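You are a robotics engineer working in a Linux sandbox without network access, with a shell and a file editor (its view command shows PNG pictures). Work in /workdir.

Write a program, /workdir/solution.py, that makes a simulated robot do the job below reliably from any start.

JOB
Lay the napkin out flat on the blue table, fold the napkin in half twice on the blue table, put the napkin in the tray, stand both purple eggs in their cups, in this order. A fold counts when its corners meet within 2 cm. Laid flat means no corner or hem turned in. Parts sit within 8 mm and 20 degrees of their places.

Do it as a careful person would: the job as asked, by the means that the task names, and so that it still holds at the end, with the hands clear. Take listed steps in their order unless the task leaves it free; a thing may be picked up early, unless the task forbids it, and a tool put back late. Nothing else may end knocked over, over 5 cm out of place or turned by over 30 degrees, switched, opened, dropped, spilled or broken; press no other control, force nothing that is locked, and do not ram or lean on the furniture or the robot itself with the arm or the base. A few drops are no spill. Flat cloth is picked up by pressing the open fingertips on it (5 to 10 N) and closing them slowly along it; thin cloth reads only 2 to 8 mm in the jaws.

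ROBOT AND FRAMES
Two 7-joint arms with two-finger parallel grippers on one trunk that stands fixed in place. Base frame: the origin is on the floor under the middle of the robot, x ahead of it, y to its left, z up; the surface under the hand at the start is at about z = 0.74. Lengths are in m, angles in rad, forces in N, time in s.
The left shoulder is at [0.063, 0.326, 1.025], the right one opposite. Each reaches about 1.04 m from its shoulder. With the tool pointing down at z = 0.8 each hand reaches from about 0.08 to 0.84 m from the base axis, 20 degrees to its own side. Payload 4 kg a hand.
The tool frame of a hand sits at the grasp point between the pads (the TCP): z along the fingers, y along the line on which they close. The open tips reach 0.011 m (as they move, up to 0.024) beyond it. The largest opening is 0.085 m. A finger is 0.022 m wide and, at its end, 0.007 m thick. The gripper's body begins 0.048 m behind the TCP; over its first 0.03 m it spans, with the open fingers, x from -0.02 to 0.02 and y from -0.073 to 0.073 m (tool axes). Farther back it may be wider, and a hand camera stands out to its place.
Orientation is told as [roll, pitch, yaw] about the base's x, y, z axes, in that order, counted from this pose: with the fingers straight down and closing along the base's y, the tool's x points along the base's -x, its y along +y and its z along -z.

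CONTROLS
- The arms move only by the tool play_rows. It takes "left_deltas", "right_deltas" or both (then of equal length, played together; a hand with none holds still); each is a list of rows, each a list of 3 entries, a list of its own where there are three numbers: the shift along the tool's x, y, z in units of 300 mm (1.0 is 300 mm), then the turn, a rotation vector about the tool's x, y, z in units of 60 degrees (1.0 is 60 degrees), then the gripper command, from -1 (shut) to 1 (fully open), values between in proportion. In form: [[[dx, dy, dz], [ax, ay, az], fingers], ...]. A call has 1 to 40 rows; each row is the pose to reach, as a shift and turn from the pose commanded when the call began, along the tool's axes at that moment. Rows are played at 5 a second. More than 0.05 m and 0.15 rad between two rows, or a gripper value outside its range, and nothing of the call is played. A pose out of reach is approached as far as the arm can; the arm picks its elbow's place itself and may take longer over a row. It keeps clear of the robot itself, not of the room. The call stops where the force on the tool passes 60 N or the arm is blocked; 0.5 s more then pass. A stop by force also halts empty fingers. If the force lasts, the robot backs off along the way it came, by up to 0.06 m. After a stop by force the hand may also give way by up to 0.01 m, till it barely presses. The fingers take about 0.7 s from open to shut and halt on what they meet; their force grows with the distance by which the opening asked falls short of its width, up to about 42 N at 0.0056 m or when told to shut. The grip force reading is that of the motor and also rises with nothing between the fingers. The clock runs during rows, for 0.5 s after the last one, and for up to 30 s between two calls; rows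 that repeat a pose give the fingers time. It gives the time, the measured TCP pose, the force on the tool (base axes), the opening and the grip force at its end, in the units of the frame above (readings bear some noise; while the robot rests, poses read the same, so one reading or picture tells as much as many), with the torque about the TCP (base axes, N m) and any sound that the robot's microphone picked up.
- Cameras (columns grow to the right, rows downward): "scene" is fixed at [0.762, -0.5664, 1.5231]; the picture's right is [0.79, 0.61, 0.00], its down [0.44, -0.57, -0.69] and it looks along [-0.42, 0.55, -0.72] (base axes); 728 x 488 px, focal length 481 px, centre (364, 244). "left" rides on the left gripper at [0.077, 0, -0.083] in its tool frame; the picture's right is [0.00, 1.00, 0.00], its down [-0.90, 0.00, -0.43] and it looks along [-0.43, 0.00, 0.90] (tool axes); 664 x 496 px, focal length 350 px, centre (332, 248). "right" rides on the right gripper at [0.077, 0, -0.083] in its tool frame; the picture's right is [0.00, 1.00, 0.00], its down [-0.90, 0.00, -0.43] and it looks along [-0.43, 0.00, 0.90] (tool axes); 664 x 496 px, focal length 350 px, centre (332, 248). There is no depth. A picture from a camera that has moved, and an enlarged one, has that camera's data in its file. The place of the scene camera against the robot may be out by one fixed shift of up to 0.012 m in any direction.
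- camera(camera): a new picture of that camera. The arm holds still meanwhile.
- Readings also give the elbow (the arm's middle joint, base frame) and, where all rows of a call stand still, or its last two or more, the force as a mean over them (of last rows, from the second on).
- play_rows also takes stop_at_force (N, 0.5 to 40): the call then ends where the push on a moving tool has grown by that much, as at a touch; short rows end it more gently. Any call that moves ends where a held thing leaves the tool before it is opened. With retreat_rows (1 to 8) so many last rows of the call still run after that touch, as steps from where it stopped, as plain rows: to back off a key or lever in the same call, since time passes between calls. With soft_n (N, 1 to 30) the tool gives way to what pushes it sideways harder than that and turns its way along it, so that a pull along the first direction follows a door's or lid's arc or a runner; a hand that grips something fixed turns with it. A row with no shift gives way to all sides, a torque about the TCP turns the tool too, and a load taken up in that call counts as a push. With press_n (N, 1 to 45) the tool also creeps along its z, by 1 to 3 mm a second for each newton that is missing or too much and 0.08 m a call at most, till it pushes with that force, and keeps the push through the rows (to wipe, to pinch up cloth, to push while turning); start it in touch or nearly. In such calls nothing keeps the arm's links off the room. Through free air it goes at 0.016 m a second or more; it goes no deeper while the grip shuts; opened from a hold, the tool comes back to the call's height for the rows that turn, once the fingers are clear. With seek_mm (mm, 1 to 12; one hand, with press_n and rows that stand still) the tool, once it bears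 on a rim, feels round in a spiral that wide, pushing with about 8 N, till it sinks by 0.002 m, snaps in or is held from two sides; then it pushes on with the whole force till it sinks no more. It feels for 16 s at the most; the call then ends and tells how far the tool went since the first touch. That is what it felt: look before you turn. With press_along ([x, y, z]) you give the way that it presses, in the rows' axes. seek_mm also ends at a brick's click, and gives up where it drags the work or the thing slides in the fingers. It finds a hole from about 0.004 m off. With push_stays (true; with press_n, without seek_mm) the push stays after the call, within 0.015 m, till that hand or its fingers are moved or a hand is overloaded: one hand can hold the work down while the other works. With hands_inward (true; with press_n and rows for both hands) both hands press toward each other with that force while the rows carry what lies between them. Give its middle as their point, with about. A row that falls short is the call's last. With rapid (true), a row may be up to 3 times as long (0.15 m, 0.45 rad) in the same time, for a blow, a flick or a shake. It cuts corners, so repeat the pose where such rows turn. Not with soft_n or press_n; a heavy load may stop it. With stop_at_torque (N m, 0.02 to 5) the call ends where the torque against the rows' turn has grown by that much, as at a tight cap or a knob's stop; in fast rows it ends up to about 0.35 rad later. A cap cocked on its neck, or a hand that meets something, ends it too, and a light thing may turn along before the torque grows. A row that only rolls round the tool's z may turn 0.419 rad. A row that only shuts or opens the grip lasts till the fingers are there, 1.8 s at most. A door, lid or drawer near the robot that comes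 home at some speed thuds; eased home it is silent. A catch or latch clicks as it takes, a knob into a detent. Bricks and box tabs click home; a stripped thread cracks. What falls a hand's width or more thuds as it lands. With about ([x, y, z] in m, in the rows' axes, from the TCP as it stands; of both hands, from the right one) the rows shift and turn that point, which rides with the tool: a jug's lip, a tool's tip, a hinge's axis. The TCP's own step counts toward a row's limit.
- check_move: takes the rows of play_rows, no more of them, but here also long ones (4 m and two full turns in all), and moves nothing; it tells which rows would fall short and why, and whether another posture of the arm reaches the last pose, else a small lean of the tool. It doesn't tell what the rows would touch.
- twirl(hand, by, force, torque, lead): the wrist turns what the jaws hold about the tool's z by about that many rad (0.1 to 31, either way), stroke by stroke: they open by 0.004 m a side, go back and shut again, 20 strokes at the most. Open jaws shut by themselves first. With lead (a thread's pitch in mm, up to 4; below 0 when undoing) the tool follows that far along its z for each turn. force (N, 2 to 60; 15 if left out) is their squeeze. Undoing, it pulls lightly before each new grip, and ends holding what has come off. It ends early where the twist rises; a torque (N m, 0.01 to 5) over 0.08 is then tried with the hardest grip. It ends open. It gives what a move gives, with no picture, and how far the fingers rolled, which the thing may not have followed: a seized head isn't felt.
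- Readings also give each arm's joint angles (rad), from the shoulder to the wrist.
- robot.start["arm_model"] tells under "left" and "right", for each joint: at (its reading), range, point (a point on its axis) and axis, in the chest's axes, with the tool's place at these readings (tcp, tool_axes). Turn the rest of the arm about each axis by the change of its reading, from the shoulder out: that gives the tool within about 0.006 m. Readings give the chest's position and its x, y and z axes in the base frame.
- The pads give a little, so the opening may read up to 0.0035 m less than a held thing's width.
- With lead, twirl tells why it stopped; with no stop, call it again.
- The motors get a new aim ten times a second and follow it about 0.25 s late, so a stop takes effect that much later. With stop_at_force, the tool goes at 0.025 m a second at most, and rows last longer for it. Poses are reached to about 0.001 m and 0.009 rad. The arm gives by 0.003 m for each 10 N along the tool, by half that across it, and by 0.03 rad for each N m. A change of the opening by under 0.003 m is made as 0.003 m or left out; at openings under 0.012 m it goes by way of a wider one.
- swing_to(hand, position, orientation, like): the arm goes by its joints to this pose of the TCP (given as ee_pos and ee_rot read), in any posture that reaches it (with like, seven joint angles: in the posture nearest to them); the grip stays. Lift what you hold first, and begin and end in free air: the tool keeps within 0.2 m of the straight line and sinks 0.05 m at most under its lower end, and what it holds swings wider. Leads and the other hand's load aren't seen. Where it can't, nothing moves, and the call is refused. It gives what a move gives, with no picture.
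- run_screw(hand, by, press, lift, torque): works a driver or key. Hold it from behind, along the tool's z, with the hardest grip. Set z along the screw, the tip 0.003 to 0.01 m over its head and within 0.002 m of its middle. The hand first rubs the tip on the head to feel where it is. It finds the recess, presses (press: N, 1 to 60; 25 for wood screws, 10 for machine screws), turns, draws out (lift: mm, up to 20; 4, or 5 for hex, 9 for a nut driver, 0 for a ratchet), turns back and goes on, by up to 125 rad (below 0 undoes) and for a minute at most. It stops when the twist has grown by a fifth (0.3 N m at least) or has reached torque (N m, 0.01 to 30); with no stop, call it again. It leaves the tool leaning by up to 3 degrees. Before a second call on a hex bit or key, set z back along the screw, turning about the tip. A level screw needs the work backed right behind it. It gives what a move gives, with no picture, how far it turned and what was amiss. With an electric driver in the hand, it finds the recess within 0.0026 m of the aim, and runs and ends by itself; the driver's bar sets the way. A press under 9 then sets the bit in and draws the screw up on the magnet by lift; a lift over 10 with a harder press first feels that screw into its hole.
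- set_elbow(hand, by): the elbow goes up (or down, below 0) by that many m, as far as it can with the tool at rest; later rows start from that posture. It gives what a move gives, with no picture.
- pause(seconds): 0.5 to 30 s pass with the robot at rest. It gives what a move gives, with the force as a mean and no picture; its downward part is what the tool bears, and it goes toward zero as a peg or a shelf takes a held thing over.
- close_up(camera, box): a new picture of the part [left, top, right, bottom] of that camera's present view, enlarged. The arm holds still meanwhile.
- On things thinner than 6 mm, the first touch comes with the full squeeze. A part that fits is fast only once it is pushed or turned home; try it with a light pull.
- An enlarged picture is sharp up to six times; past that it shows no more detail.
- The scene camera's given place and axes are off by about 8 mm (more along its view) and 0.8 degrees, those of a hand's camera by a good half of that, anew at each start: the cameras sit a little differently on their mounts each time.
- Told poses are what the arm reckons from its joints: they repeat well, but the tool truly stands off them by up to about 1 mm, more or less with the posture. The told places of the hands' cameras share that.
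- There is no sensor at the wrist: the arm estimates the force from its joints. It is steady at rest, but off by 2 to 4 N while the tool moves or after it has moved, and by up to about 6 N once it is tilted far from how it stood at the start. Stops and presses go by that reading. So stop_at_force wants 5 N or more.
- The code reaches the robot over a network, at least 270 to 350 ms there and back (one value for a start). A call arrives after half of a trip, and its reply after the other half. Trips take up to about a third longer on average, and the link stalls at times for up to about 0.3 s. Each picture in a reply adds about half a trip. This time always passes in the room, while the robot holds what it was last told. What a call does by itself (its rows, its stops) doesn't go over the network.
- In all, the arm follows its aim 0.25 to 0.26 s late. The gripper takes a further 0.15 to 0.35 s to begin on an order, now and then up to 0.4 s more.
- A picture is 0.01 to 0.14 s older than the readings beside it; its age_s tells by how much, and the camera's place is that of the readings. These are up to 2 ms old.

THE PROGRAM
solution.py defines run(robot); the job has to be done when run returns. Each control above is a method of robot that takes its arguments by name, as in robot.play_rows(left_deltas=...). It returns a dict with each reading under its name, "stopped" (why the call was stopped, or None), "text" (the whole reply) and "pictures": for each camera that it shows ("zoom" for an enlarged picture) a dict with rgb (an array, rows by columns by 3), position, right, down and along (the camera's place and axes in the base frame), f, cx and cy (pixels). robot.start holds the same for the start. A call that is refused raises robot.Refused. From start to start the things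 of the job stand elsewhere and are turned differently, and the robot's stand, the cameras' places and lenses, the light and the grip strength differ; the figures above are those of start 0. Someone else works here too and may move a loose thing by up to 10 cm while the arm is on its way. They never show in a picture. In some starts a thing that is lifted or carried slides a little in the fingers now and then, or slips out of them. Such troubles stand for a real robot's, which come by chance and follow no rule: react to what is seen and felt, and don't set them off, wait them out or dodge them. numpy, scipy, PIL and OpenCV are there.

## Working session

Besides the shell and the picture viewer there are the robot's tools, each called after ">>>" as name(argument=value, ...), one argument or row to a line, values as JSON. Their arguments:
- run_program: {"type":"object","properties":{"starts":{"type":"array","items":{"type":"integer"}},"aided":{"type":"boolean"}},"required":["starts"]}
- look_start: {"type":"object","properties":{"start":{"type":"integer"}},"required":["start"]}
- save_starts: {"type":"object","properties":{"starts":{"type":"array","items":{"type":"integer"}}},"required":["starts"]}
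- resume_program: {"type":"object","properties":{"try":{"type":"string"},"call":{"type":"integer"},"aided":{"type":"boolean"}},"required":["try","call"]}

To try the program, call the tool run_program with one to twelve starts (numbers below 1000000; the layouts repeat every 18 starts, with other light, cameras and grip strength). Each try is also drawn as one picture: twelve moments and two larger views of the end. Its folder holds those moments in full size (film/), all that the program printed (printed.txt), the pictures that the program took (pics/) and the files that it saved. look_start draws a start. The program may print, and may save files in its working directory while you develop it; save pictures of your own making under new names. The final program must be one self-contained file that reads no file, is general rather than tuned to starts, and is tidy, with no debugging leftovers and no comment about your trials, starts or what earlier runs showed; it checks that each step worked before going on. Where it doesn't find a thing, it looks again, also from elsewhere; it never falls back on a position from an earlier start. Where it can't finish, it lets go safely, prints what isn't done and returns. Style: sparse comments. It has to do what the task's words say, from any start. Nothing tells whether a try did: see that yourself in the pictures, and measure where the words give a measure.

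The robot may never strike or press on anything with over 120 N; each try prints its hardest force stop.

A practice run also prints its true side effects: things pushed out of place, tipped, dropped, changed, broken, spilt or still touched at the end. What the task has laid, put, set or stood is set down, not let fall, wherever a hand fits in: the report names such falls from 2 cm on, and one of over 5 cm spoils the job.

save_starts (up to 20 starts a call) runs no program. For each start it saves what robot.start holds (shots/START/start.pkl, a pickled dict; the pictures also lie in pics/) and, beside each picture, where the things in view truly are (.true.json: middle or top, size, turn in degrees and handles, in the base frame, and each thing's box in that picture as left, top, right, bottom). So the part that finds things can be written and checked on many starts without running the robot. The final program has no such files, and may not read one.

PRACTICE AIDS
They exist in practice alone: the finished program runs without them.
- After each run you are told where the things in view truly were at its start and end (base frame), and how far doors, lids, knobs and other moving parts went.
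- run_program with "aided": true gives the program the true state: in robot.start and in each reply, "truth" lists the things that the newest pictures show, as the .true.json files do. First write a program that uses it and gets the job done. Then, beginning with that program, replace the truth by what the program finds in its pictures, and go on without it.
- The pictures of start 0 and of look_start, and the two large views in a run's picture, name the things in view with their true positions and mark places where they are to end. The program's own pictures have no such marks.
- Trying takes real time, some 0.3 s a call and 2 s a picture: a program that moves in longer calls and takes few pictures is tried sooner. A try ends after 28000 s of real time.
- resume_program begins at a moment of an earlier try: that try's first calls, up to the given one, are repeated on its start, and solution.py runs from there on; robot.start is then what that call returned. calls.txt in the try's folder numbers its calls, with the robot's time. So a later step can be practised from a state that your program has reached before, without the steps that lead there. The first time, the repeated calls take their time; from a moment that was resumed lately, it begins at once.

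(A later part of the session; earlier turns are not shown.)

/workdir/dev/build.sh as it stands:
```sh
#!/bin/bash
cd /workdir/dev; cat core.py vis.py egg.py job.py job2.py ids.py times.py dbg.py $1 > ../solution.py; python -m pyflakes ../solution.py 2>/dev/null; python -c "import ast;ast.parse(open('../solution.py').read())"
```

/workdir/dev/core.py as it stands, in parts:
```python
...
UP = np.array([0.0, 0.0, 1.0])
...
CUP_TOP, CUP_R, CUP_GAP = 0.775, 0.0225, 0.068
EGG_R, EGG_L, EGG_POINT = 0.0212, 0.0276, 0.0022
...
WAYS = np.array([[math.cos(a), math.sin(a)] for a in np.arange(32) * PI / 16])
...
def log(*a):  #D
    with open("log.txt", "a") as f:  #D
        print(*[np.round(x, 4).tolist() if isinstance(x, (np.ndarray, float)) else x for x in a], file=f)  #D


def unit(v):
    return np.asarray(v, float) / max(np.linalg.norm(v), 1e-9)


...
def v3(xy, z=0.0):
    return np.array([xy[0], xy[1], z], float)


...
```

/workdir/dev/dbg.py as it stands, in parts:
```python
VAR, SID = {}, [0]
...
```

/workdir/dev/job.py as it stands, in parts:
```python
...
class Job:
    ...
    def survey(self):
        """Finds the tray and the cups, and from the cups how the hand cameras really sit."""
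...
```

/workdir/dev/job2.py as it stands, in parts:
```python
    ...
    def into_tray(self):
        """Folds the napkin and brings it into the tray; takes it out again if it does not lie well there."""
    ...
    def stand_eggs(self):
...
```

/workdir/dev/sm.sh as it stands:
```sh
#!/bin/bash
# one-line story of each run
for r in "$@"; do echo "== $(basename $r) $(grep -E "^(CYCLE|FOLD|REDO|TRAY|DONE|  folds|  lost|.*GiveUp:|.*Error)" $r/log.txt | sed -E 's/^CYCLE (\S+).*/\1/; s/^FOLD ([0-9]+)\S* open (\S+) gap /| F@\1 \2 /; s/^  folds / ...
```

```bash
cd /workdir/dev; cat > m6.py <<'E'


def main(robot):
    J = Job(robot); A = J.arms
    J.survey()
    VAR.update(limit=620, accept=1)
    flatten = J.flatten

    def first():
        J.flatten = flatten
        square = flatten()
        VAR["redo"] = A.reply["time"] < 215
        return square

    J.flatten = first
    J.into_tray()
    if A.reply["time"] < 420:
        J.stand_eggs()
        log("DONE", A.reply["time"])
E
./build.sh m6.py; python mk.py 15 "
sq=J.site+np.array([[-1,-1],[1,-1],[1,1],[-1,1]])*0.177
J.fold_once(sq); print('open')
g=J.site+(-0.03,-0.07); a=heading(SLANT-PI/2); t=heading(SLANT)
f=np.array([g-.177*a,g+.177*a,g+.177*a+.18*t,g-.177*a+.18*t])
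J.open_up(f); print('twice'); J.fold_twice(f,0.04)
" | cut -c1-150
```

```text
3.9 15 [0.576, 0.459, 0.77, 0.0, 0.0, 1.571, 0.025] [0.576, 0.141, 0.77, 0.0, 0.0, -1.571, 0.025]
7.6 14 [0.576, 0.459, 0.77, 0.0, 0.0, 1.571, 0.003] [0.576, 0.141, 0.77, 0.0, 0.0, -1.571, 0.003] press_n
9.9 7 [0.576, 0.458, 0.776, 0.0, 0.0, 1.571, 0.003] [0.576, 0.142, 0.776, 0.0, 0.0, -1.571, 0.003]
11.2 2 [0.576, 0.458, 0.81, 0.0, 0.0, 1.571, 0.003] [0.575, 0.142, 0.81, 0.007, 0.007, -1.571, 0.003]
18.3 31 [0.539, 0.518, 0.953, 0.0, 0.0, 2.571, 0.003] [0.788, 0.333, 0.939, 1.127, -0.237, -0.721, 0.003]
20.2 5 [0.404, 0.308, 0.778, 0.0, 0.0, 2.571, 0.003] [0.666, 0.135, 0.778, 0.188, -0.067, -0.577, 0.003]
22.5 7 [0.382, 0.274, 0.778, 0.0, 0.0, 2.571, 0.03] [0.644, 0.101, 0.778, 0.188, -0.067, -0.577, 0.03]
24.6 6 [0.382, 0.274, 0.838, 0.0, 0.0, 2.571, 0.05] [0.635, 0.094, 0.836, 0.188, -0.067, -0.577, 0.05]
open
26.9 7 [0.495, 0.427, 0.77, 0.04, 0.0, 2.571, 0.032] [0.736, 0.261, 0.771, 0.59, -0.17, -0.623, 0.032]
30.0 11 [0.495, 0.427, 0.77, 0.04, 0.0, 2.571, 0.003] [0.736, 0.261, 0.771, 0.59, -0.17, -0.623, 0.003] press_n
38.9 40 [0.607, 0.444, 0.931, -0.051, -0.009, 1.571, 0.003] [0.602, 0.151, 0.93, 0.235, 0.174, -1.55, 0.003]
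42.0 11 [0.455, 0.444, 0.768, -0.0, -0.0, 1.571, 0.003] [0.455, 0.155, 0.768, 0.0, -0.0, -1.571, 0.003]
43.5 3 [0.455, 0.444, 0.768, -0.0, -0.0, 1.571, 0.085] [0.455, 0.155, 0.768, 0.0, -0.0, -1.571, 0.085]
46.6 11 [0.507, 0.444, 0.768, 0.03, -0.0, 1.571, 0.003] [0.507, 0.155, 0.768, -0.03, -0.0, -1.571, 0.003]
50.3 14 [0.464, 0.444, 0.768, 0.03, -0.0, 1.571, 0.085] [0.464, 0.155, 0.768, -0.03, -0.0, -1.571, 0.085] press_n
52.4 6 [0.466, 0.444, 0.828, 0.03, -0.0, 1.571, 0.085] [0.466, 0.155, 0.828, -0.03, -0.0, -1.571, 0.085]
54.5 6 [0.468, 0.444, 0.888, 0.03, -0.0, 1.571, 0.085] [0.468, 0.155, 0.888, -0.03, -0.0, -1.571, 0.085]
twice
58.8 17 [0.714, 0.288, 0.818, 0.048, -0.101, -2.53, 0.049] [0.65, 0.145, 0.817, -0.021, 0.306, -2.059, 0.049]
60.7 5 [0.756, 0.257, 0.771, 0.012, -0.128, -2.142, 0.043] [0.688, 0.154, 0.772, -0.052, 0.36, -2.151, 0.043]
64.2 13 [0.737, 0.268, 0.771, 0.012, -0.128, -2.142, 0.003] [0.67, 0.166, 0.772, -0.052, 0.36, -2.151, 0.003] press_n
66.5 7 [0.687, 0.302, 0.845, 0.0, -0.16, -2.142, 0.003] [0.622, 0.2, 0.846, 0.0, 0.36, -2.142, 0.003]
70.6 16 [0.499, 0.432, 0.775, 0.0, -0.16, -2.142, 0.003] [0.434, 0.33, 0.776, 0.0, 0.36, -2.142, 0.003]
72.1 3 [0.499, 0.432, 0.775, 0.0, -0.16, -2.142, 0.085] [0.434, 0.33, 0.776, 0.0, 0.36, -2.142, 0.085]
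75.0 10 [0.52, 0.407, 0.769, -0.03, -0.16, -2.139, 0.003] [0.455, 0.306, 0.77, -0.031, 0.36, -2.147, 0.003]
78.7 14 [0.484, 0.43, 0.769, -0.03, -0.16, -2.139, 0.085] [0.419, 0.329, 0.77, -0.031, 0.36, -2.147, 0.085] press_n
80.8 6 [0.49, 0.437, 0.829, -0.03, -0.16, -2.139, 0.085] [0.409, 0.31, 0.826, -0.031, 0.36, -2.147, 0.085]
83.9 11 [0.42, -0.12, 1.024, 0.0, 0.0, 3.142, 0.085]
86.6 9 [0.495, 0.451, 0.777, 0.0, -0.16, -2.142, 0.003]
88.7 6 [0.495, 0.451, 0.777, 0.0, -0.16, -2.142, 0.003] press_n
90.0 2 [0.5, 0.46, 0.837, 0.0, -0.16, -2.142, 0.085]
```

>>> run_program(
  starts=[30,31,32,33,34,35,36,37,38,39,40,41],
  aided=true,
)

```text
start 30: the program ran to its end; ended at 680 s after 214 calls; force stops 0; side effects: none; picture: runs/067_start30/film.png
truly, at the start (base frame, m): napkin middle [0.517, 0.199, 0.758], its own corners [[0.492, 0.151, 0.741], [0.405, 0.19, 0.751], [0.485, 0.29, 0.74], [0.679, 0.183, 0.741]], 30% lying open; blue table top [0.547, 0.298, 0.74], turned 90.0 degrees; breakfast tray top [0.402, -0.18, 0.745], turned -90.0 degrees; purple egg middle [0.627, -0.377, 0.761], turned 65.0 degrees; purple egg middle [0.32, -0.406, 0.761], turned -14.0 degrees; double egg cup middle [0.525, -0.18, 0.76], turned 90.0 degrees; tray middle [0.402, -0.18, 0.75], turned -90.0 degrees; drying stand middle [0.437, -0.365, 0.747], turned -180.0 degrees; green iced cake middle [0.367, 0.5, 0.752], turned -175.0 degrees; pink cake box right back ear middle [0.488, 0.592, 0.741], turned to 0.0 degrees (shut 90.0, open 0.0); pink cake box right side middle [0.4, 0.592, 0.741], turned to 0.0 degrees (shut 90.0, open 0.0); pink cake box right lid wing middle [0.574, 0.602, 0.741], turned to 0.0 degrees (shut 90.0, open 0.0)
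truly, at the end (base frame, m): napkin middle [0.513, 0.184, 0.742], its own corners [[0.703, 0.132, 0.743], [0.428, 0.346, 0.758], [0.421, 0.355, 0.748], [0.7, 0.142, 0.741]], 50% lying open; blue table top [0.547, 0.298, 0.74], turned 90.0 degrees; breakfast tray top [0.402, -0.18, 0.745], turned -90.0 degrees; purple egg middle [0.627, -0.377, 0.761], turned 65.0 degrees; purple egg middle [0.32, -0.406, 0.761], turned -14.0 degrees; tray middle [0.402, -0.18, 0.75], turned -90.0 degrees; double egg cup middle [0.525, -0.18, 0.76], turned 90.0 degrees; drying stand middle [0.437, -0.365, 0.747], turned -180.0 degrees
truly, parts that move: pink cake box right back ear turns from 90 (shut) to 0 (open) degrees: 0 at the start, 0 to 0 on the way, 0 at the end; pink cake box right side turns from 90 (shut) to 0 (open) degrees: 0 at the start, 0 to 0 on the way, 0 at the end; pink cake box right lid wing turns from 90 (shut) to 0 (open) degrees: 0 at the start, 0 to 0 on the way, 0 at the end; pink cake box right front ear turns from 90 (shut) to 0 (open) degrees: -0 at the start, -0 to -0 on the way, -0 at the end; pink cake box lid turns from 90 (shut) to 0 (open) degrees: -0 at the start, -0 to -0 on the way, -0 at the end; pink cake box lid flap turns from 90 (shut) to 0 (open) degrees: 0 at the start, 0 to 0 on the way, 0 at the end; pink cake box inner wall turns from 90 (shut) to 0 (open) degrees: 0 at the start, 0 to 0 on the way, 0 at the end

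start 31: the program ran to its end; ended at 589 s after 207 calls; force stops 0; side effects: none; picture: runs/067_start31/film.png
truly, at the start (base frame, m): napkin middle [0.632, 0.196, 0.759], its own corners [[0.617, 0.163, 0.74], [0.539, 0.171, 0.757], [0.574, 0.299, 0.741], [0.742, 0.216, 0.741]], 29% lying open; blue table top [0.647, 0.298, 0.74], turned 90.0 degrees; breakfast tray top [0.502, -0.18, 0.745], turned -90.0 degrees; purple egg middle [0.402, -0.371, 0.761], turned -127.0 degrees; purple egg middle [0.586, -0.405, 0.775], turned 89.0 degrees; tray middle [0.502, -0.18, 0.75], turned -90.0 degrees; double egg cup middle [0.625, -0.18, 0.76], turned 90.0 degrees; drying stand middle [0.552, -0.405, 0.747], turned 179.0 degrees; green iced cake middle [0.467, 0.5, 0.752], turned -175.0 degrees
truly, at the end (base frame, m): napkin middle [0.505, -0.178, 0.749], its own corners [[0.436, -0.084, 0.762], [0.443, -0.1, 0.748], [0.428, -0.085, 0.747], [0.43, -0.087, 0.746]], 25% lying open; blue table top [0.647, 0.298, 0.74], turned 90.0 degrees; breakfast tray top [0.502, -0.18, 0.745], turned -90.0 degrees; purple egg middle [0.402, -0.371, 0.761], turned -127.0 degrees; purple egg middle [0.586, -0.405, 0.775], turned 89.0 degrees; green iced cake middle [0.467, 0.5, 0.752], turned -175.0 degrees; pink cake box right front ear middle [0.41, 0.592, 0.741], turned to -0.0 degrees (shut 90.0, open 0.0); pink cake box right side middle [0.5, 0.592, 0.741], turned to 0.0 degrees (shut 90.0, open 0.0); pink cake box front wall middle [0.412, 0.7, 0.741], turned to -0.0 degrees (shut 90.0, open 0.0); pink cake box wall top middle [0.387, 0.7, 0.741], turned to -0.0 degrees (shut 90.0, open 0.0); pink cake box inner wall middle [0.362, 0.7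, 0.741], turned to 0.0 degrees (shut 90.0, open 0.0); pink cake box middle [0.5, 0.7, 0.741], turned -90.0 degrees; pink cake box right lid wing middle [0.674, 0.602, 0.741], turned to 0.0 degrees (shut 90.0, open 0.0)
truly, parts that move: pink cake box right side turns from 90 (shut) to 0 (open) degrees: 0 at the start, 0 to 0 on the way, 0 at the end; pink cake box right back ear turns from 90 (shut) to 0 (open) degrees: 0 at the start, 0 to 0 on the way, 0 at the end; pink cake box right front ear turns from 90 (shut) to 0 (open) degrees: -0 at the start, -0 to -0 on the way, -0 at the end; pink cake box right lid wing turns from 90 (shut) to 0 (open) degrees: 0 at the start, 0 to 0 on the way, 0 at the end; pink cake box front wall turns from 90 (shut) to 0 (open) degrees: -0 at the start, -0 to -0 on the way, -0 at the end; pink cake box wall top turns from 90 (shut) to 0 (open) degrees: -0 at the start, -0 to -0 on the way, -0 at the end; pink cake box inner wall turns from 90 (shut) to 0 (open) degrees: 0 at the start, 0 to 0 on the way, 0 at the end

start 32: the program ran to its end; ended at 643 s after 232 calls; force stops 0; side effects: none; picture: runs/067_start32/film.png
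truly, at the start (base frame, m): napkin middle [0.544, 0.125, 0.756], its own corners [[0.512, 0.098, 0.747], [0.439, 0.131, 0.744], [0.541, 0.23, 0.741], [0.693, 0.072, 0.741]], 29% lying open; blue table top [0.547, 0.248, 0.74], turned 90.0 degrees; breakfast tray top [0.402, -0.23, 0.745], turned -90.0 degrees; purple egg middle [0.536, -0.415, 0.775], turned 86.0 degrees; purple egg middle [0.398, -0.406, 0.761], turned -51.0 degrees; double egg cup middle [0.525, -0.23, 0.76], turned 90.0 degrees; tray middle [0.402, -0.23, 0.75], turned -90.0 degrees; drying stand middle [0.57, -0.418, 0.747], turned 176.0 degrees
truly, at the end (base frame, m): napkin middle [0.448, 0.081, 0.742], its own corners [[0.297, 0.277, 0.75], [0.641, 0.236, 0.749], [0.6, -0.115, 0.744], [0.282, -0.072, 0.741]], 96% lying open; blue table top [0.547, 0.248, 0.74], turned 90.0 degrees; breakfast tray top [0.402, -0.23, 0.745], turned -90.0 degrees; purple egg middle [0.536, -0.415, 0.775], turned 86.0 degrees; purple egg middle [0.398, -0.406, 0.761], turned -51.0 degrees; tray middle [0.402, -0.23, 0.75], turned -90.0 degrees; double egg cup middle [0.525, -0.23, 0.76], turned 90.0 degrees; drying stand middle [0.57, -0.418, 0.747], turned 176.0 degrees
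truly, parts that move: pink cake box right lid wing turns from 90 (shut) to 0 (open) degrees: 0 at the start, 0 to 0 on the way, 0 at the end; pink cake box right back ear turns from 90 (shut) to 0 (open) degrees: 0 at the start, 0 to 0 on the way, 0 at the end; pink cake box right side turns from 90 (shut) to 0 (open) degrees: 0 at the start, 0 to 0 on the way, 0 at the end; pink cake box right front ear turns from 90 (shut) to 0 (open) degrees: -0 at the start, -0 to -0 on the way, -0 at the end

start 33: the program ran to its end; ended at 632 s after 205 calls; force stops 0; side effects: none; picture: runs/067_start33/film.png
truly, at the start (base frame, m): napkin middle [0.662, 0.328, 0.759], its own corners [[0.63, 0.313, 0.741], [0.563, 0.351, 0.741], [0.654, 0.423, 0.741], [0.798, 0.253, 0.741]], 28% lying open; blue table top [0.697, 0.398, 0.74], turned 90.0 degrees; breakfast tray top [0.552, -0.08, 0.745], turned -90.0 degrees; purple egg middle [0.423, -0.273, 0.761], turned 0.0 degrees; purple egg middle [0.777, -0.271, 0.761], turned 17.0 degrees; green iced cake middle [0.517, 0.6, 0.752], turned -175.0 degrees
truly, at the end (base frame, m): napkin middle [0.524, 0.225, 0.746], its own corners [[0.652, 0.059, 0.758], [0.495, 0.255, 0.746], [0.406, 0.41, 0.741], [0.673, 0.307, 0.741]], 65% lying open; blue table top [0.697, 0.398, 0.74], turned 90.0 degrees; breakfast tray top [0.552, -0.08, 0.745], turned -90.0 degrees; purple egg middle [0.423, -0.273, 0.761], turned 0.0 degrees; purple egg middle [0.777, -0.271, 0.761], turned 17.0 degrees; tray middle [0.552, -0.08, 0.75], turned -90.0 degrees; drying stand middle [0.587, -0.265, 0.747], turned -180.0 degrees; double egg cup middle [0.675, -0.08, 0.76], turned 90.0 degrees
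truly, parts that move: pink cake box right back ear turns from 90 (shut) to 0 (open) degrees: 0 at the start, 0 to 0 on the way, 0 at the end; pink cake box right side turns from 90 (shut) to 0 (open) degrees: 0 at the start, 0 to 0 on the way, 0 at the end; pink cake box right lid wing turns from 90 (shut) to 0 (open) degrees: 0 at the start, 0 to 0 on the way, 0 at the end; pink cake box right front ear turns from 90 (shut) to 0 (open) degrees: -0 at the start, -0 to -0 on the way, -0 at the end; pink cake box back wall turns from 90 (shut) to 0 (open) degrees: -0 at the start, -0 to -0 on the way, -0 at the end; pink cake box lid turns from 90 (shut) to 0 (open) degrees: -0 at the start, -0 to -0 on the way, -0 at the end; pink cake box lid flap turns from 90 (shut) to 0 (open) degrees: 0 at the start, 0 to 0 on the way, 0 at the end; pink cake box wall top turns from 90 (shut) to 0 (open) degrees: -0 at the start, -0 to -0 on the way, -0 at the end

start 34: the program ran to its end; ended at 694 s after 228 calls; force stops 0; side effects: none; picture: runs/067_start34/film.png
truly, at the start (base frame, m): napkin middle [0.508, 0.107, 0.756], its own corners [[0.49, 0.076, 0.74], [0.428, 0.056, 0.745], [0.402, 0.193, 0.741], [0.671, 0.115, 0.742]], 36% lying open; blue table top [0.547, 0.198, 0.74], turned 90.0 degrees; breakfast tray top [0.402, -0.28, 0.745], turned -90.0 degrees; purple egg middle [0.355, -0.54, 0.761], turned -165.0 degrees; purple egg middle [0.527, -0.501, 0.775], turned 89.0 degrees; double egg cup middle [0.525, -0.28, 0.76], turned 90.0 degrees; drying stand middle [0.493, -0.501, 0.747], turned 179.0 degrees; tray middle [0.402, -0.28, 0.75], turned -90.0 degrees; green iced cake middle [0.367, 0.4, 0.752], turned -175.0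 degrees
truly, at the end (base frame, m): napkin middle [0.41, -0.283, 0.748], its own corners [[0.319, -0.215, 0.754], [0.313, -0.206, 0.746], [0.314, -0.206, 0.747], [0.312, -0.217, 0.751]], 26% lying open; blue table top [0.547, 0.198, 0.74], turned 90.0 degrees; breakfast tray top [0.402, -0.28, 0.745], turned -90.0 degrees; purple egg middle [0.355, -0.54, 0.761], turned -165.0 degrees; purple egg middle [0.527, -0.501, 0.775], turned 89.0 degrees; green iced cake middle [0.367, 0.4, 0.752], turned -175.0 degrees; pink cake box right side middle [0.4, 0.492, 0.741], turned to 0.0 degrees (shut 90.0, open 0.0); pink cake box right back ear middle [0.488, 0.492, 0.741], turned to 0.0 degrees (shut 90.0, open 0.0); pink cake box right front ear middle [0.31, 0.492, 0.741], turned to -0.0 degrees (shut 90.0, open 0.0); pink cake box middle [0.4, 0.6, 0.741], turned -90.0 degrees; pink cake box right lid wing middle [0.574, 0.502, 0.741], turned to 0.0 degrees (shut 90.0, open 0.0); pink cake box back wall middle [0.489, 0.6, 0.741], turned to -0.0 degrees (shut 90.0, open 0.0); pink cake box front wall middle [0.312, 0.6, 0.741], turned to -0.0 degrees (shut 90.0, open 0.0); pink cake box wall top middle [0.287, 0.6, 0.741], turned to -0.0 degrees (shut 90.0, open 0.0); pink cake box lid middle [0.572, 0.6, 0.741], turned to -0.0 degrees (shut 90.0, open 0.0); pink cake box inner wall middle [0.263, 0.6, 0.741], turned to 0.0 degrees (shut 90.0, open 0.0)
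truly, parts that move: pink cake box right back ear turns from 90 (shut) to 0 (open) degrees: 0 at the start, 0 to 0 on the way, 0 at the end; pink cake box right side turns from 90 (shut) to 0 (open) degrees: 0 at the start, 0 to 0 on the way, 0 at the end; pink cake box right front ear turns from 90 (shut) to 0 (open) degrees: -0 at the start, -0 to -0 on the way, -0 at the end; pink cake box right lid wing turns from 90 (shut) to 0 (open) degrees: 0 at the start, 0 to 0 on the way, 0 at the end; pink cake box front wall turns from 90 (shut) to 0 (open) degrees: -0 at the start, -0 to -0 on the way, -0 at the end; pink cake box back wall turns from 90 (shut) to 0 (open) degrees: -0 at the start, -0 to -0 on the way, -0 at the end; pink cake box lid turns from 90 (shut) to 0 (open) degrees: -0 at the start, -0 to -0 on the way, -0 at the end; pink cake box inner wall turns from 90 (shut) to 0 (open) degrees: 0 at the start, 0 to 0 on the way, 0 at the end

start 35: the program ran to its end; ended at 648 s after 223 calls; force stops 0; side effects: none; picture: runs/067_start35/film.png
truly, at the start (base frame, m): napkin middle [0.564, 0.164, 0.757], its own corners [[0.535, 0.14, 0.741], [0.455, 0.169, 0.751], [0.535, 0.283, 0.741], [0.733, 0.122, 0.741]], 34% lying open; blue table top [0.697, 0.248, 0.74], turned 90.0 degrees; breakfast tray top [0.552, -0.23, 0.745], turned -90.0 degrees; purple egg middle [0.463, -0.431, 0.761], turned -137.0 degrees; purple egg middle [0.654, -0.402, 0.775], turned 89.0 degrees; tray middle [0.552, -0.23, 0.75], turned -90.0 degrees; green iced cake middle [0.517, 0.45, 0.752], turned -175.0 degrees; drying stand middle [0.62, -0.402, 0.747], turned 179.0 degrees; double egg cup middle [0.675, -0.23, 0.76], turned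 90.0 degrees
truly, at the end (base frame, m): napkin middle [0.679, 0.167, 0.75], its own corners [[0.681, 0.342, 0.746], [0.537, 0.196, 0.751], [0.612, -0.005, 0.744], [0.615, 0.057, 0.741]], 39% lying open; blue table top [0.697, 0.248, 0.74], turned 90.0 degrees; breakfast tray top [0.552, -0.23, 0.745], turned -90.0 degrees; purple egg middle [0.463, -0.431, 0.761], turned -137.0 degrees; purple egg middle [0.654, -0.402, 0.775], turned 89.0 degrees; tray middle [0.552, -0.23, 0.75], turned -90.0 degrees; drying stand middle [0.62, -0.402, 0.747], turned 179.0 degrees; double egg cup middle [0.675, -0.23, 0.76], turned 90.0 degrees
truly, parts that move: pink cake box right front ear turns from 90 (shut) to 0 (open) degrees: -0 at the start, -0 to -0 on the way, -0 at the end; pink cake box right side turns from 90 (shut) to 0 (open) degrees: 0 at the start, 0 to 0 on the way, 0 at the end; pink cake box right back ear turns from 90 (shut) to 0 (open) degrees: 0 at the start, 0 to 0 on the way, 0 at the end; pink cake box right lid wing turns from 90 (shut) to 0 (open) degrees: 0 at the start, 0 to 0 on the way, 0 at the end; pink cake box front wall turns from 90 (shut) to 0 (open) degrees: -0 at the start, -0 to -0 on the way, -0 at the end; pink cake box inner wall turns from 90 (shut) to 0 (open) degrees: 0 at the start, 0 to 0 on the way, 0 at the end; pink cake box back wall turns from 90 (shut) to 0 (open) degrees: -0 at the start, -0 to -0 on the way, -0 at the end; pink cake box wall top turns from 90 (shut) to 0 (open) degrees: -0 at the start, -0 to -0 on the way, -0 at the end

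start 36: the program ran to its end; ended at 631 s after 213 calls; force stops 0; side effects: none; picture: runs/067_start36/film.png
truly, at the start (base frame, m): napkin middle [0.569, 0.157, 0.756], its own corners [[0.532, 0.149, 0.741], [0.465, 0.186, 0.754], [0.565, 0.277, 0.741], [0.7, 0.075, 0.741]], 31% lying open; blue table top [0.597, 0.298, 0.74], turned 90.0 degrees; breakfast tray top [0.452, -0.18, 0.745], turned -90.0 degrees; purple egg middle [0.382, -0.395, 0.775], turned 90.0 degrees; purple egg middle [0.45, -0.395, 0.775], turned 90.0 degrees; double egg cup middle [0.575, -0.18, 0.76], turned 90.0 degrees; tray middle [0.452, -0.18, 0.75], turned -90.0 degrees; drying stand middle [0.416, -0.395, 0.747], turned 180.0 degrees; green iced cake middle [0.417, 0.5, 0.752], turned -175.0 degrees
truly, at the end (base frame, m): napkin middle [0.42, 0.284, 0.749], its own corners [[0.61, 0.395, 0.749], [0.347, 0.3, 0.746], [0.319, 0.078, 0.75], [0.345, 0.284, 0.744]], 36% lying open; blue table top [0.597, 0.298, 0.74], turned 90.0 degrees; breakfast tray top [0.452, -0.18, 0.745], turned -90.0 degrees; purple egg middle [0.382, -0.395, 0.775], turned 90.0 degrees; purple egg middle [0.45, -0.395, 0.775], turned 90.0 degrees; tray middle [0.452, -0.18, 0.75], turned -90.0 degrees; double egg cup middle [0.575, -0.18, 0.76], turned 90.0 degrees; drying stand middle [0.416, -0.395, 0.747], turned 180.0 degrees
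truly, parts that move: pink cake box right side turns from 90 (shut) to 0 (open) degrees: 0 at the start, 0 to 0 on the way, 0 at the end; pink cake box right back ear turns from 90 (shut) to 0 (open) degrees: 0 at the start, 0 to 0 on the way, 0 at the end; pink cake box right lid wing turns from 90 (shut) to 0 (open) degrees: 0 at the start, 0 to 0 on the way, 0 at the end; pink cake box right front ear turns from 90 (shut) to 0 (open) degrees: -0 at the start, -0 to -0 on the way, -0 at the end; pink cake box back wall turns from 90 (shut) to 0 (open) degrees: -0 at the start, -0 to -0 on the way, -0 at the end; pink cake box lid turns from 90 (shut) to 0 (open) degrees: -0 at the start, -0 to -0 on the way, -0 at the end; pink cake box lid flap turns from 90 (shut) to 0 (open) degrees: 0 at the start, 0 to 0 on the way, 0 at the end; pink cake box left side turns from 90 (shut) to 0 (open) degrees: 0 at the start, 0 to 0 on the way, 0 at the end

start 37: the program ran to its end; ended at 644 s after 204 calls; force stops 0; side effects: none; picture: runs/067_start37/film.png
truly, at the start (base frame, m): napkin middle [0.592, 0.152, 0.757], its own corners [[0.576, 0.114, 0.741], [0.488, 0.175, 0.751], [0.522, 0.257, 0.741], [0.732, 0.102, 0.741]], 31% lying open; blue table top [0.597, 0.248, 0.74], turned 90.0 degrees; breakfast tray top [0.452, -0.23, 0.745], turned -90.0 degrees; purple egg middle [0.346, -0.41, 0.761], turned 173.0 degrees; purple egg middle [0.666, -0.392, 0.761], turned 59.0 degrees; drying stand middle [0.487, -0.415, 0.747], turned -180.0 degrees; green iced cake middle [0.417, 0.45, 0.752], turned -175.0 degrees
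truly, at the end (base frame, m): napkin middle [0.456, 0.119, 0.743], its own corners [[0.623, -0.06, 0.742], [0.287, -0.002, 0.741], [0.285, 0.295, 0.744], [0.613, 0.252, 0.741]], 91% lying open; blue table top [0.597, 0.248, 0.74], turned 90.0 degrees; breakfast tray top [0.452, -0.23, 0.745], turned -90.0 degrees; purple egg middle [0.346, -0.41, 0.761], turned 173.0 degrees; purple egg middle [0.666, -0.392, 0.761], turned 59.0 degrees; tray middle [0.452, -0.23, 0.75], turned -90.0 degrees; double egg cup middle [0.575, -0.23, 0.76], turned 90.0 degrees; drying stand middle [0.487, -0.415, 0.747], turned -180.0 degrees
truly, parts that move: pink cake box right side turns from 90 (shut) to 0 (open) degrees: 0 at the start, 0 to 0 on the way, 0 at the end; pink cake box right back ear turns from 90 (shut) to 0 (open) degrees: 0 at the start, 0 to 0 on the way, 0 at the end; pink cake box right front ear turns from 90 (shut) to 0 (open) degrees: -0 at the start, -0 to -0 on the way, -0 at the end; pink cake box right lid wing turns from 90 (shut) to 0 (open) degrees: 0 at the start, 0 to 0 on the way, 0 at the end; pink cake box back wall turns from 90 (shut) to 0 (open) degrees: -0 at the start, -0 to -0 on the way, -0 at the end; pink cake box lid turns from 90 (shut) to 0 (open) degrees: -0 at the start, -0 to -0 on the way, -0 at the end; pink cake box front wall turns from 90 (shut) to 0 (open) degrees: -0 at the start, -0 to -0 on the way, -0 at the end; pink cake box lid flap turns from 90 (shut) to 0 (open) degrees: 0 at the start, 0 to 0 on the way, 0 at the end

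start 38: the program ran to its end; ended at 653 s after 217 calls; force stops 2, the hardest at 60 N; side effects: none; picture: runs/067_start38/film.png
truly, at the start (base frame, m): napkin middle [0.42, 0.152, 0.759], its own corners [[0.364, 0.134, 0.741], [0.317, 0.146, 0.758], [0.375, 0.243, 0.741], [0.597, 0.137, 0.741]], 29% lying open; blue table top [0.547, 0.248, 0.74], turned 90.0 degrees; breakfast tray top [0.402, -0.23, 0.745], turned -90.0 degrees; purple egg middle [0.417, -0.407, 0.775], turned 88.0 degrees; purple egg middle [0.484, -0.41, 0.775], turned 88.0 degrees; double egg cup middle [0.525, -0.23, 0.76], turned 90.0 degrees; tray middle [0.402, -0.23, 0.75], turned -90.0 degrees; drying stand middle [0.451, -0.408, 0.747], turned 178.0 degrees
truly, at the end (base frame, m): napkin middle [0.417, 0.206, 0.75], its own corners [[0.461, 0.346, 0.741], [0.551, 0.148, 0.741], [0.327, 0.005, 0.741], [0.333, 0.231, 0.741]], 50% lying open; blue table top [0.547, 0.248, 0.74], turned 90.0 degrees; breakfast tray top [0.402, -0.23, 0.745], turned -90.0 degrees; purple egg middle [0.417, -0.407, 0.775], turned 88.0 degrees; purple egg middle [0.484, -0.41, 0.775], turned 88.0 degrees; tray middle [0.402, -0.23, 0.75], turned -90.0 degrees; double egg cup middle [0.525, -0.23, 0.76], turned 90.0 degrees; drying stand middle [0.451, -0.408, 0.747], turned 178.0 degrees
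truly, parts that move: pink cake box right side turns from 90 (shut) to 0 (open) degrees: 0 at the start, 0 to 0 on the way, 0 at the end; pink cake box right front ear turns from 90 (shut) to 0 (open) degrees: -0 at the start, -0 to -0 on the way, -0 at the end; pink cake box right back ear turns from 90 (shut) to 0 (open) degrees: 0 at the start, 0 to 0 on the way, 0 at the end

start 39: the program ran to its end; ended at 333 s after 117 calls; force stops 0; side effects: napkin on the floor; picture: runs/067_start39/film.png
truly, at the start (base frame, m): napkin middle [0.646, 0.212, 0.756], its own corners [[0.609, 0.199, 0.741], [0.552, 0.261, 0.751], [0.631, 0.321, 0.741], [0.769, 0.108, 0.742]], 32% lying open; blue table top [0.697, 0.348, 0.74], turned 90.0 degrees; breakfast tray top [0.552, -0.13, 0.745], turned -90.0 degrees; purple egg middle [0.442, -0.31, 0.761], turned -150.0 degrees; purple egg middle [0.77, -0.296, 0.761], turned 133.0 degrees
truly, at the end (base frame, m): napkin middle [0.282, 0.212, 0.02], its own corners [[0.143, 0.153, 0.056], [0.368, 0.34, 0.001], [0.338, 0.36, 0.009], [0.137, 0.158, 0.047]], 33% lying open; blue table top [0.697, 0.348, 0.74], turned 90.0 degrees; breakfast tray top [0.552, -0.13, 0.745], turned -90.0 degrees; purple egg middle [0.442, -0.31, 0.761], turned -150.0 degrees; purple egg middle [0.77, -0.296, 0.761], turned 133.0 degrees; tray middle [0.552, -0.13, 0.75], turned -90.0 degrees; drying stand middle [0.587, -0.315, 0.747], turned -180.0 degrees; double egg cup middle [0.675, -0.13, 0.76], turned 90.0 degrees
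truly, parts that move: pink cake box right back ear turns from 90 (shut) to 0 (open) degrees: 0 at the start, 0 to 0 on the way, 0 at the end; pink cake box right side turns from 90 (shut) to 0 (open) degrees: 0 at the start, 0 to 0 on the way, 0 at the end; pink cake box right lid wing turns from 90 (shut) to 0 (open) degrees: 0 at the start, 0 to 0 on the way, 0 at the end; pink cake box right front ear turns from 90 (shut) to 0 (open) degrees: -0 at the start, -0 to -0 on the way, -0 at the end; pink cake box lid turns from 90 (shut) to 0 (open) degrees: -0 at the start, -0 to -0 on the way, -0 at the end; pink cake box lid flap turns from 90 (shut) to 0 (open) degrees: 0 at the start, 0 to 0 on the way, 0 at the end

start 40: the program ran to its end; ended at 976 s after 314 calls; force stops 0; side effects: none; picture: runs/067_start40/film.png
truly, at the start (base frame, m): napkin middle [0.582, 0.205, 0.757], its own corners [[0.572, 0.151, 0.74], [0.495, 0.159, 0.745], [0.526, 0.286, 0.742], [0.756, 0.202, 0.743]], 34% lying open; blue table top [0.647, 0.248, 0.74], turned 90.0 degrees; breakfast tray top [0.502, -0.23, 0.745], turned -90.0 degrees; purple egg middle [0.716, -0.437, 0.761], turned 69.0 degrees; purple egg middle [0.542, -0.404, 0.775], turned 88.0 degrees; drying stand middle [0.508, -0.403, 0.747], turned 178.0 degrees; green iced cake middle [0.467, 0.45, 0.752], turned -175.0 degrees
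truly, at the end (base frame, m): napkin middle [0.558, 0.152, 0.751], its own corners [[0.498, 0.154, 0.741], [0.659, 0.318, 0.749], [0.571, 0.173, 0.753], [0.478, -0.015, 0.741]], 45% lying open; blue table top [0.647, 0.248, 0.74], turned 90.0 degrees; breakfast tray top [0.502, -0.23, 0.745], turned -90.0 degrees; purple egg middle [0.716, -0.437, 0.761], turned 69.0 degrees; purple egg middle [0.542, -0.404, 0.775], turned 88.0 degrees; tray middle [0.502, -0.23, 0.75], turned -90.0 degrees; drying stand middle [0.508, -0.403, 0.747], turned 178.0 degrees; double egg cup middle [0.625, -0.23, 0.76], turned 90.0 degrees
truly, parts that move: pink cake box right front ear turns from 90 (shut) to 0 (open) degrees: -0 at the start, -0 to -0 on the way, -0 at the end; pink cake box right side turns from 90 (shut) to 0 (open) degrees: 0 at the start, 0 to 0 on the way, 0 at the end; pink cake box right back ear turns from 90 (shut) to 0 (open) degrees: 0 at the start, 0 to 0 on the way, 0 at the end; pink cake box right lid wing turns from 90 (shut) to 0 (open) degrees: 0 at the start, 0 to 0 on the way, 0 at the end; pink cake box back wall turns from 90 (shut) to 0 (open) degrees: -0 at the start, -0 to -0 on the way, -0 at the end; pink cake box front wall turns from 90 (shut) to 0 (open) degrees: -0 at the start, -0 to -0 on the way, -0 at the end; pink cake box wall top turns from 90 (shut) to 0 (open) degrees: -0 at the start, -0 to -0 on the way, -0 at the end; pink cake box lid turns from 90 (shut) to 0 (open) degrees: -0 at the start, -0 to -0 on the way, -0 at the end

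start 41: the program ran to its end; ended at 363 s after 132 calls; force stops 0; side effects: none; picture: runs/067_start41/film.png
truly, at the start (base frame, m): napkin middle [0.564, 0.33, 0.757], its own corners [[0.537, 0.293, 0.741], [0.465, 0.333, 0.766], [0.503, 0.449, 0.741], [0.707, 0.273, 0.741]], 32% lying open; blue table top [0.597, 0.348, 0.74], turned 90.0 degrees; breakfast tray top [0.452, -0.13, 0.745], turned -90.0 degrees; purple egg middle [0.4, -0.347, 0.761], turned -173.0 degrees; purple egg middle [0.607, -0.322, 0.775], turned 83.0 degrees; double egg cup middle [0.575, -0.13, 0.76], turned 90.0 degrees; tray middle [0.452, -0.13, 0.75], turned -90.0 degrees; drying stand middle [0.573, -0.318, 0.747], turned 173.0 degrees; green iced cake middle [0.417, 0.55, 0.752], turned -175.0 degrees
truly, at the end (base frame, m): napkin middle [0.452, -0.131, 0.749], its own corners [[0.365, -0.058, 0.756], [0.362, -0.051, 0.746], [0.361, -0.049, 0.746], [0.36, -0.049, 0.747]], 25% lying open; blue table top [0.597, 0.348, 0.74], turned 90.0 degrees; breakfast tray top [0.452, -0.13, 0.745], turned -90.0 degrees; purple egg middle [0.4, -0.347, 0.761], turned -173.0 degrees; purple egg middle [0.607, -0.322, 0.775], turned 83.0 degrees; green iced cake middle [0.417, 0.55, 0.752], turned -175.0 degrees; pink cake box right side middle [0.45, 0.642, 0.741], turned to 0.0 degrees (shut 90.0, open 0.0); pink cake box right front ear middle [0.36, 0.642, 0.741], turned to -0.0 degrees (shut 90.0, open 0.0); pink cake box right back ear middle [0.538, 0.642, 0.741], turned to 0.0 degrees (shut 90.0, open 0.0); pink cake box middle [0.45, 0.75, 0.741], turned -90.0 degrees; pink cake box front wall middle [0.362, 0.75, 0.741], turned to -0.0 degrees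 (shut 90.0, open 0.0); pink cake box wall top middle [0.337, 0.75, 0.741], turned to -0.0 degrees (shut 90.0, open 0.0); pink cake box inner wall middle [0.312, 0.75, 0.741], turned to 0.0 degrees (shut 90.0, open 0.0); pink cake box back wall middle [0.538, 0.75, 0.741], turned to -0.0 degrees (shut 90.0, open 0.0); pink cake box right lid wing middle [0.624, 0.652, 0.741], turned to 0.0 degrees (shut 90.0, open 0.0); pink cake box lid middle [0.621, 0.75, 0.741], turned to -0.0 degrees (shut 90.0, open 0.0)
truly, parts that move: pink cake box right back ear turns from 90 (shut) to 0 (open) degrees: 0 at the start, 0 to 0 on the way, 0 at the end; pink cake box right side turns from 90 (shut) to 0 (open) degrees: 0 at the start, 0 to 0 on the way, 0 at the end; pink cake box right front ear turns from 90 (shut) to 0 (open) degrees: -0 at the start, -0 to -0 on the way, -0 at the end; pink cake box right lid wing turns from 90 (shut) to 0 (open) degrees: 0 at the start, 0 to 0 on the way, 0 at the end; pink cake box back wall turns from 90 (shut) to 0 (open) degrees: -0 at the start, -0 to -0 on the way, -0 at the end; pink cake box lid turns from 90 (shut) to 0 (open) degrees: -0 at the start, -0 to -0 on the way, -0 at the end; pink cake box front wall turns from 90 (shut) to 0 (open) degrees: -0 at the start, -0 to -0 on the way, -0 at the end; pink cake box inner wall turns from 90 (shut) to 0 (open) degrees: 0 at the start, 0 to 0 on the way, 0 at the end
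```

```bash
cd /workdir; dev/sm.sh runs/067_*; grep -h -E "REJECT|@held" runs/067_*/log.txt | cut -c1-80
```

```text
== 067_start30 w1 | F@229 0.51 [2,9] v1 [179,179,178,178] [1,4] | REDO w-1 w1 w-1 w1 w1 w-1T | F@616 0.52 [14,18] v1 [178,178,183,177] [9,9] | F@636 0.5 [19,20] v1 [170,177,181,180] [12,False] | REDO <run_path>.GiveUp: time 
== 067_start31 w-1 w1 w-1T  lost [0.0019,0] | F@306 0.27 316 v1 [164,114,153,126] [False,False] | REDO w1 w-1 | F@504 0.5 [8,19] v1 [175,176,180,176] [3,3] | F@546 0.27 21 v2 [182,179,181,188] [10] | TRAY@588 gap 22 0.25 t [3,2] seen [5,1] v2 [173,169,175,175] [9] 
== 067_start32 w1 w-1 | F@237 0.9 [306,324] | REDO w-1 | F@408 0.5 [9,18] v1 [176,175,184,177] [4,8] | F@428 0.49 [9,18] v1 [168,179,183,177] [5,7] | F@471 0.27 51 v2 [192,181,189,179] [False] | REDO w1 w-1 w-1 <run_path>.GiveUp: time 
== 067_start33 w1 w-1 w1T | F@308 0.49 [22,33] v1 [179,176,180,173] [3,5] | F@328 0.48 [29,33] v1 [171,179,176,173] [5,False] | REDO w-1 w1 w-1 w1 w-1 w1 w-1 <run_path>.GiveUp: time 
== 067_start34 w1 | F@210 0.51 [12,18] v1 [179,176,184,177] [2,13] | REDO w1 | F@417 0.51 [12,37] v1 [177,177,181,178] [False,11] | REDO | F@584 0.51 [3,5] v1 [178,178,180,175] [2,8] | F@626 0.26 10 v2 [179,181,180,178] [6] | TRAY@692 gap 13 0.26 t [8,-3] seen [9,-4] 
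== 067_start35 w1 w-1 w1  lost [0,0.0019] | F@291 0.26 305 v2 [242,181,346,140] [False] | REDO w1 w-1 w1 | F@585 0.28 348 v1 [171,113,180,100] [False,False] | REDO w1 <run_path>.GiveUp: time 
== 067_start36 w1 | F@169 0.51 [8,10] v1 [176,177,184,179] [2,10] | REDO w1 w-1 w1 w-1 w-1 w-1 w-1 w1 w-1 | F@526 0.87 [311,314] | REDO w1 w-1 <run_path>.GiveUp: time 
== 067_start37 w1 | F@203 0.5 [6,6] v1 [175,174,182,179] [3,6] | REDO | F@388 0.49 [5,64] v1 [176,181,183,167] [9,8] | F@408 0.48 [6,61] v1 [174,182,178,167] [8,False] | REDO w1 w1 w-1 w1 <run_path>.GiveUp: time 
== 067_start38 w1 | F@219 0.51 [5,9] v1 [178,177,181,179] [3,6] | REDO w1 w-1 w1 w1  lost [0.0031,0] w1 w1 w-1 w-1 w1 | F@567 0.73 [234,259] | REDO w-1 <run_path>.GiveUp: time 
== 067_start39 w1 w-1 | F@247 0.5 [4,5] v1 [179,179,179,175] [2,2] | REDO w1 <run_path>.GiveUp: the napkin was not found 
== 067_start40 w1 w-1 | F@246 0.51 [5,6] v1 [179,179,180,178] [1,3] | REDO w1  lost [0.002,0] | F@454 0.3 311 v2 [210,166,448,307] [False] | REDO w-1 w1 w1 w-1 | F@721 0.49 [12,78] v1 [177,183,176,171] [6,False] | REDO | F@875 0.51 [5,6] v1 [178,177,183,177] [7,7] | F@895 0.5 [5,7] v1 [176,176,180,178] [8,10] | F@942 0.29 45 v2 [204,181,192,200] [35] | REDO <run_path>.GiveUp: time 
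== 067_start41 w1 w-1 | F@273 0.51 [9,20] v1 [177,179,183,177] [1,6] | F@316 0.26 21 v2 [178,179,184,180] [10] | TRAY@359 gap 14 0.25 t [0,-1] seen [2,1] v2 [162,165,182,174] [15] NameError: name 'find_eggs' is not defined. Did you mean: 'find_rims'? 
  @held gap 23 true [-2.0, 9.0] seen [-5.0, 6.0] yaw None
  @held gap 22 true [3.0, 2.0] seen [1.0, 0.0] yaw None
  @held gap 14 true [-4.0, -1.0] seen [-13.0, -1.0] yaw None
  @held gap 14 true [6.0, -5.0] seen [-3.0, -4.0] yaw None
  @held gap 14 true [6.0, -4.0] seen [-3.0, -4.0] yaw None
REJECT
  @held gap 15 true [-8.0, 4.0] seen [-10.0, 2.0] yaw None
  @held gap 15 true [-1.0, -1.0] seen [-2.0, -2.0] yaw None
```

```bash
cd /workdir/dev; ls ../runs/066_start27 ../runs/057_start18; python - <<'E'
import glob
src=None
for f in ['vis_052.py']+glob.glob('../runs/057_start18/*.py'):
    t=open(f).read()
    if 'def fit_egg' in t: print(f,len(t))
E
cat >> vis.py <<'E'


Egg = namedtuple("Egg", "middle axis")


def find_eggs(pic, z=CUP_TOP):
    """For each egg its rough middle, taken to be that high, and its outline as the normals of planes that touch it."""
    r, g, b = cv2.GaussianBlur(pic["rgb"].astype(np.float32), (0, 0), 1.0).transpose(2, 0, 1)
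    purple = cv2.morphologyEx((np.minimum(r, b) > 1.1 * g + 2).astype(np.uint8), cv2.MORPH_OPEN, np.ones((5, 5)))
    for line in cv2.findContours(purple, cv2.RETR_EXTERNAL, cv2.CHAIN_APPROX_NONE)[0]:
        extent = ((line[:, 0] + 0.5 - [pic["cx"], pic["cy"]]) @ WAYS.T).max(0) + 0.3
        normals = np.c_[WAYS, -extent / pic["f"]] @ np.array([pic["right"], pic["down"], pic["along"]])
        normals /= np.linalg.norm(normals, axis=1, keepdims=True)
        ray = np.linalg.lstsq(normals, np.full(len(WAYS), -0.023), rcond=None)[0]
        scale = (z - pic["position"][2]) / ray[2]
        if 0.7 < scale < 1.35:
            yield pic["position"] + ray * scale, normals[normals[:, 2] > -0.25]


def fit_egg(views, near):
    """The egg, its axis toward the pointed end, that fits the views (camera's place, outline); None if none does."""
    if len(views) < 2:
        return None
    normals, offsets = np.vstack([n for _, n in views]), np.concatenate([n @ (eye - near) for eye, n in views])

    def misfit(x):
        u = normals @ unit(x[3:])
        bulge = np.sqrt(EGG_R ** 2 * (1 - u * u) + (EGG_L * u) ** 2) - EGG_POINT * u * (1 - u * u)
        return np.r_[normals @ x[:3] + 1000 * (bulge - offsets), np.linalg.norm(x[3:]) - 1]

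    fits = [optimize.least_squares(misfit, [0, 0, 0, *axis], loss="soft_l1", f_scale=0.3)
            for axis in (UP, *map(v3, WAYS[::8]), *(unit(v3(way, 1)) for way in WAYS[4::8]))]
    best = min(fits, key=lambda fit: (fit.x[5] < -0.4, fit.cost))
    axis = unit(best.x[3:])
    log("  fit", len(views), near + best.x[:3] / 1000, axis, float(np.median(abs(best.fun))))  #D
    return Egg(near + best.x[:3] / 1000, axis) if np.median(abs(best.fun)) < 1 else None
E
cd ..; python -c "import pyflakes" ; sed -n '/^REDO/,$p' runs/067_start39/log.txt | grep -v '^  File\|^    ' | cut -c1-170; echo; grep -n -B4 -A2 "force" runs/067_start38/log.txt | cut -c1-200 | head -30
```

```text
../runs/057_start18:
calls.txt
dump.pkl
film
film.png
log.txt
pics
printed.txt
solution.py

../runs/066_start27:
calls.txt
dump.pkl
film
film.png
log.txt
pics
printed.txt
solution.py
vis_052.py 13503
../runs/057_start18/solution.py 70656
REDO 247.1
  pinch 260.0 [('left', [0.02, 0.03], 2.69, 0.0), ('right', [-0.34, -0.25], 5.82, 0.0)]
  pinch 271.7 [('left', [0.02, 0.04], 2.68, 0.0016), ('right', [-0.33, -0.25], 5.82, 0.0)]
  pinch 283.6 [('right', [-0.33, -0.25], 5.83, 0.0)]
overview 295.4 0.49 top 0.757 [8, 356, 9, 350] z [1, 1, 10, 3] area 0.496  c1k0:0.96(-3,2) c0k2:0.95(-60,-163) c0k1:0.51(3,4)
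CYCLE w1 0.225 [0.6916, 0.2985] - [0.7249, 0.1258] C
  pinch 306.9 [('left', [0.01, 0.03], 2.76, 0.0039), ('right', [-0.11, -0.34], 4.3, 0.0031)]
   ! 314.2 stopped in row 32 (left hand): the arm was blocked; the commanded pose is now the measured one
  laid 314.2 1 0.235 False False
   ! 320.9 right hand out of reach, approached as far as the arm can: row 1 (row 1: the arm can't take that pose from this posture; short by 0.0 m and 0.052 rad)
overview 324.8 0.33 top 0.084 [12, 298, 37, 287] z [-684, -739, -731, -693] None
overview 326.9 0.33 top 0.084 [12, 298, 37, 287] z [-684, -739, -731, -693] None
overview 329.5 0.33 top 0.084 [12, 298, 37, 287] z [-684, -739, -731, -693] None
overview 332.8 0.33 top 0.084 [12, 298, 37, 287] z [-684, -739, -731, -693] None
CRASH Traceback (most recent call last):
<run_path>.GiveUp: the napkin was not found


55-  laid 398.3 1 0.289 False False
56-overview 405.6 0.47 top 0.762 [15, 293, 24, 303] z [1, 7, 1, 1] area 0.478  c2k1:0.67(23,-42)
57-CYCLE w1 0.207 [0.5348, 0.3631] - [0.5941, 0.1973] S
58-  pinch 417.7 [('left', [0.01, 0.04], 2.83, 0.0082), ('right', [-0.26, -0.04], 3.13, 0.0024)]
59:   ! 421.6 stopped in row 16 (left hand): the force on the tool passed its limit at 60 N (the readings are from after the stop); the commanded pose is now the measured one
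60-  laid 421.6 1 0.207 False False
61-overview 431.4 0.2 top 0.8 [31, 149, 36, 155] z [3, 8, 1, 7] area 0.205  c2k0:0.71(-4,-18) c0k1:0.63(-57,65)
62-CYCLE w1 0.289 [0.4095, 0.2957] C [0.4288, 0.0705] C
63-  pinch 442.8 [('left', [0.02, 0.03], 2.66, 0.0044), ('right', [0.03, -0.03], 4.15, 0.0061)]
64:   ! 452.8 stopped in row 2 (right hand): the force on the tool passed its limit at 60 N (the readings are from after the stop); the commanded pose is now the measured one
65-  laid 452.8 1 0.289 False False
66-overview 462.3 0.2 top 0.794 [38, 155, 119, 230] z [4, 1, 2, 11] area 0.200 Traceback (most recent call last):
  File "<string>", line 1, in <module>
    import pyflakes
ModuleNotFoundError: No module named 'pyflakes'
```

```bash
cd /workdir; for r in runs/067_*; do awk -v n=$(basename $r) '/^  square/{s=1;o=""} /^CYCLE/{s=0} /^  pinch|^  hung|^  lost/{if(s)o=o $0} /^FOLD/{if(s)print n,o,$0; s=0}' $r/log.txt; done | sed -E "s/067_start/s/; s/'//g; s/, /,/g; s/  pinch [0-9.]+//g; s/\((left|right),\[[^]]*\],[0-9.]+,([0-9.]+)\)/\1\2/g; s/left/L/g; s/right/R/g; s/0\.00//g" | cut -c1-170
```

```text
s30  [L0.0,R21] [L21]  hung [21,21] FOLD 229.6 open 0.51 gap [2,9]
s30  [L08,R0.0] [L21,R15]  hung [21,21] FOLD 616.9 open 0.52 gap [14,18]
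s31  [L0.0,R16] [L19]  lost [19,0.0] FOLD 306.6 open 0.27 gap 316
s31  [L19,R0.0] [R19]  hung [19,19] FOLD 504.3 open 0.5 gap [8,19]
s32  [L0.0,R57] [L19] FOLD 237.3 open 0.9 gap [306,324]
s32  [L16,R16]  hung [16,16] FOLD 408.5 open 0.5 gap [9,18]
s33  [L0.0,R0.0] [L19,R19]  hung [19,19] FOLD 308.8 open 0.49 gap [22,33]
s34  [L08,R0.0] [L19,R15]  hung [19,15] FOLD 210.4 open 0.51 gap [12,18]
s34  [L08,R0.0] [L15,R19]  hung [11,19] FOLD 417.1 open 0.51 gap [12,37]
s34  [L08,R0.0] [L19,R19]  hung [19,19] FOLD 584.2 open 0.51 gap [3,5]
s35  [L11,R0.0] [R59]  lost [0.0,19] FOLD 291.6 open 0.26 gap 305
s35  [L11,R0.0] [R19] FOLD 585.9 open 0.28 gap 348
s36  [L16,R16]  hung [16,16] FOLD 169.6 open 0.51 gap [8,10]
s37  [L12,R16]  hung [12,16] FOLD 203.4 open 0.5 gap [6,6]
s37  [L0.0,R0.0] [L16,R12]  hung [16,12] FOLD 388.0 open 0.49 gap [5,64]
s38  [L07,R14] [L2]  hung [2,14] FOLD 219.8 open 0.51 gap [5,9]
s39  [L12,R0.0] [R2]  hung [12,2] FOLD 247.1 open 0.5 gap [4,5]
s40  [L0.0,R0.0] [L2,R2]  hung [2,2] FOLD 246.6 open 0.51 gap [5,6]
s40  [L0.0,R12] [L2]  lost [2,0.0] FOLD 454.8 open 0.3 gap 311
s40  [L16,R16]  hung [16,12] FOLD 721.2 open 0.49 gap [12,78]
s40  [L0.0,R08] [L2,R2]  hung [2,2] FOLD 875.2 open 0.51 gap [5,6]
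s41  [L11,R0.0] [R37]  hung [11,19] FOLD 273.8 open 0.51 gap [9,20]
```

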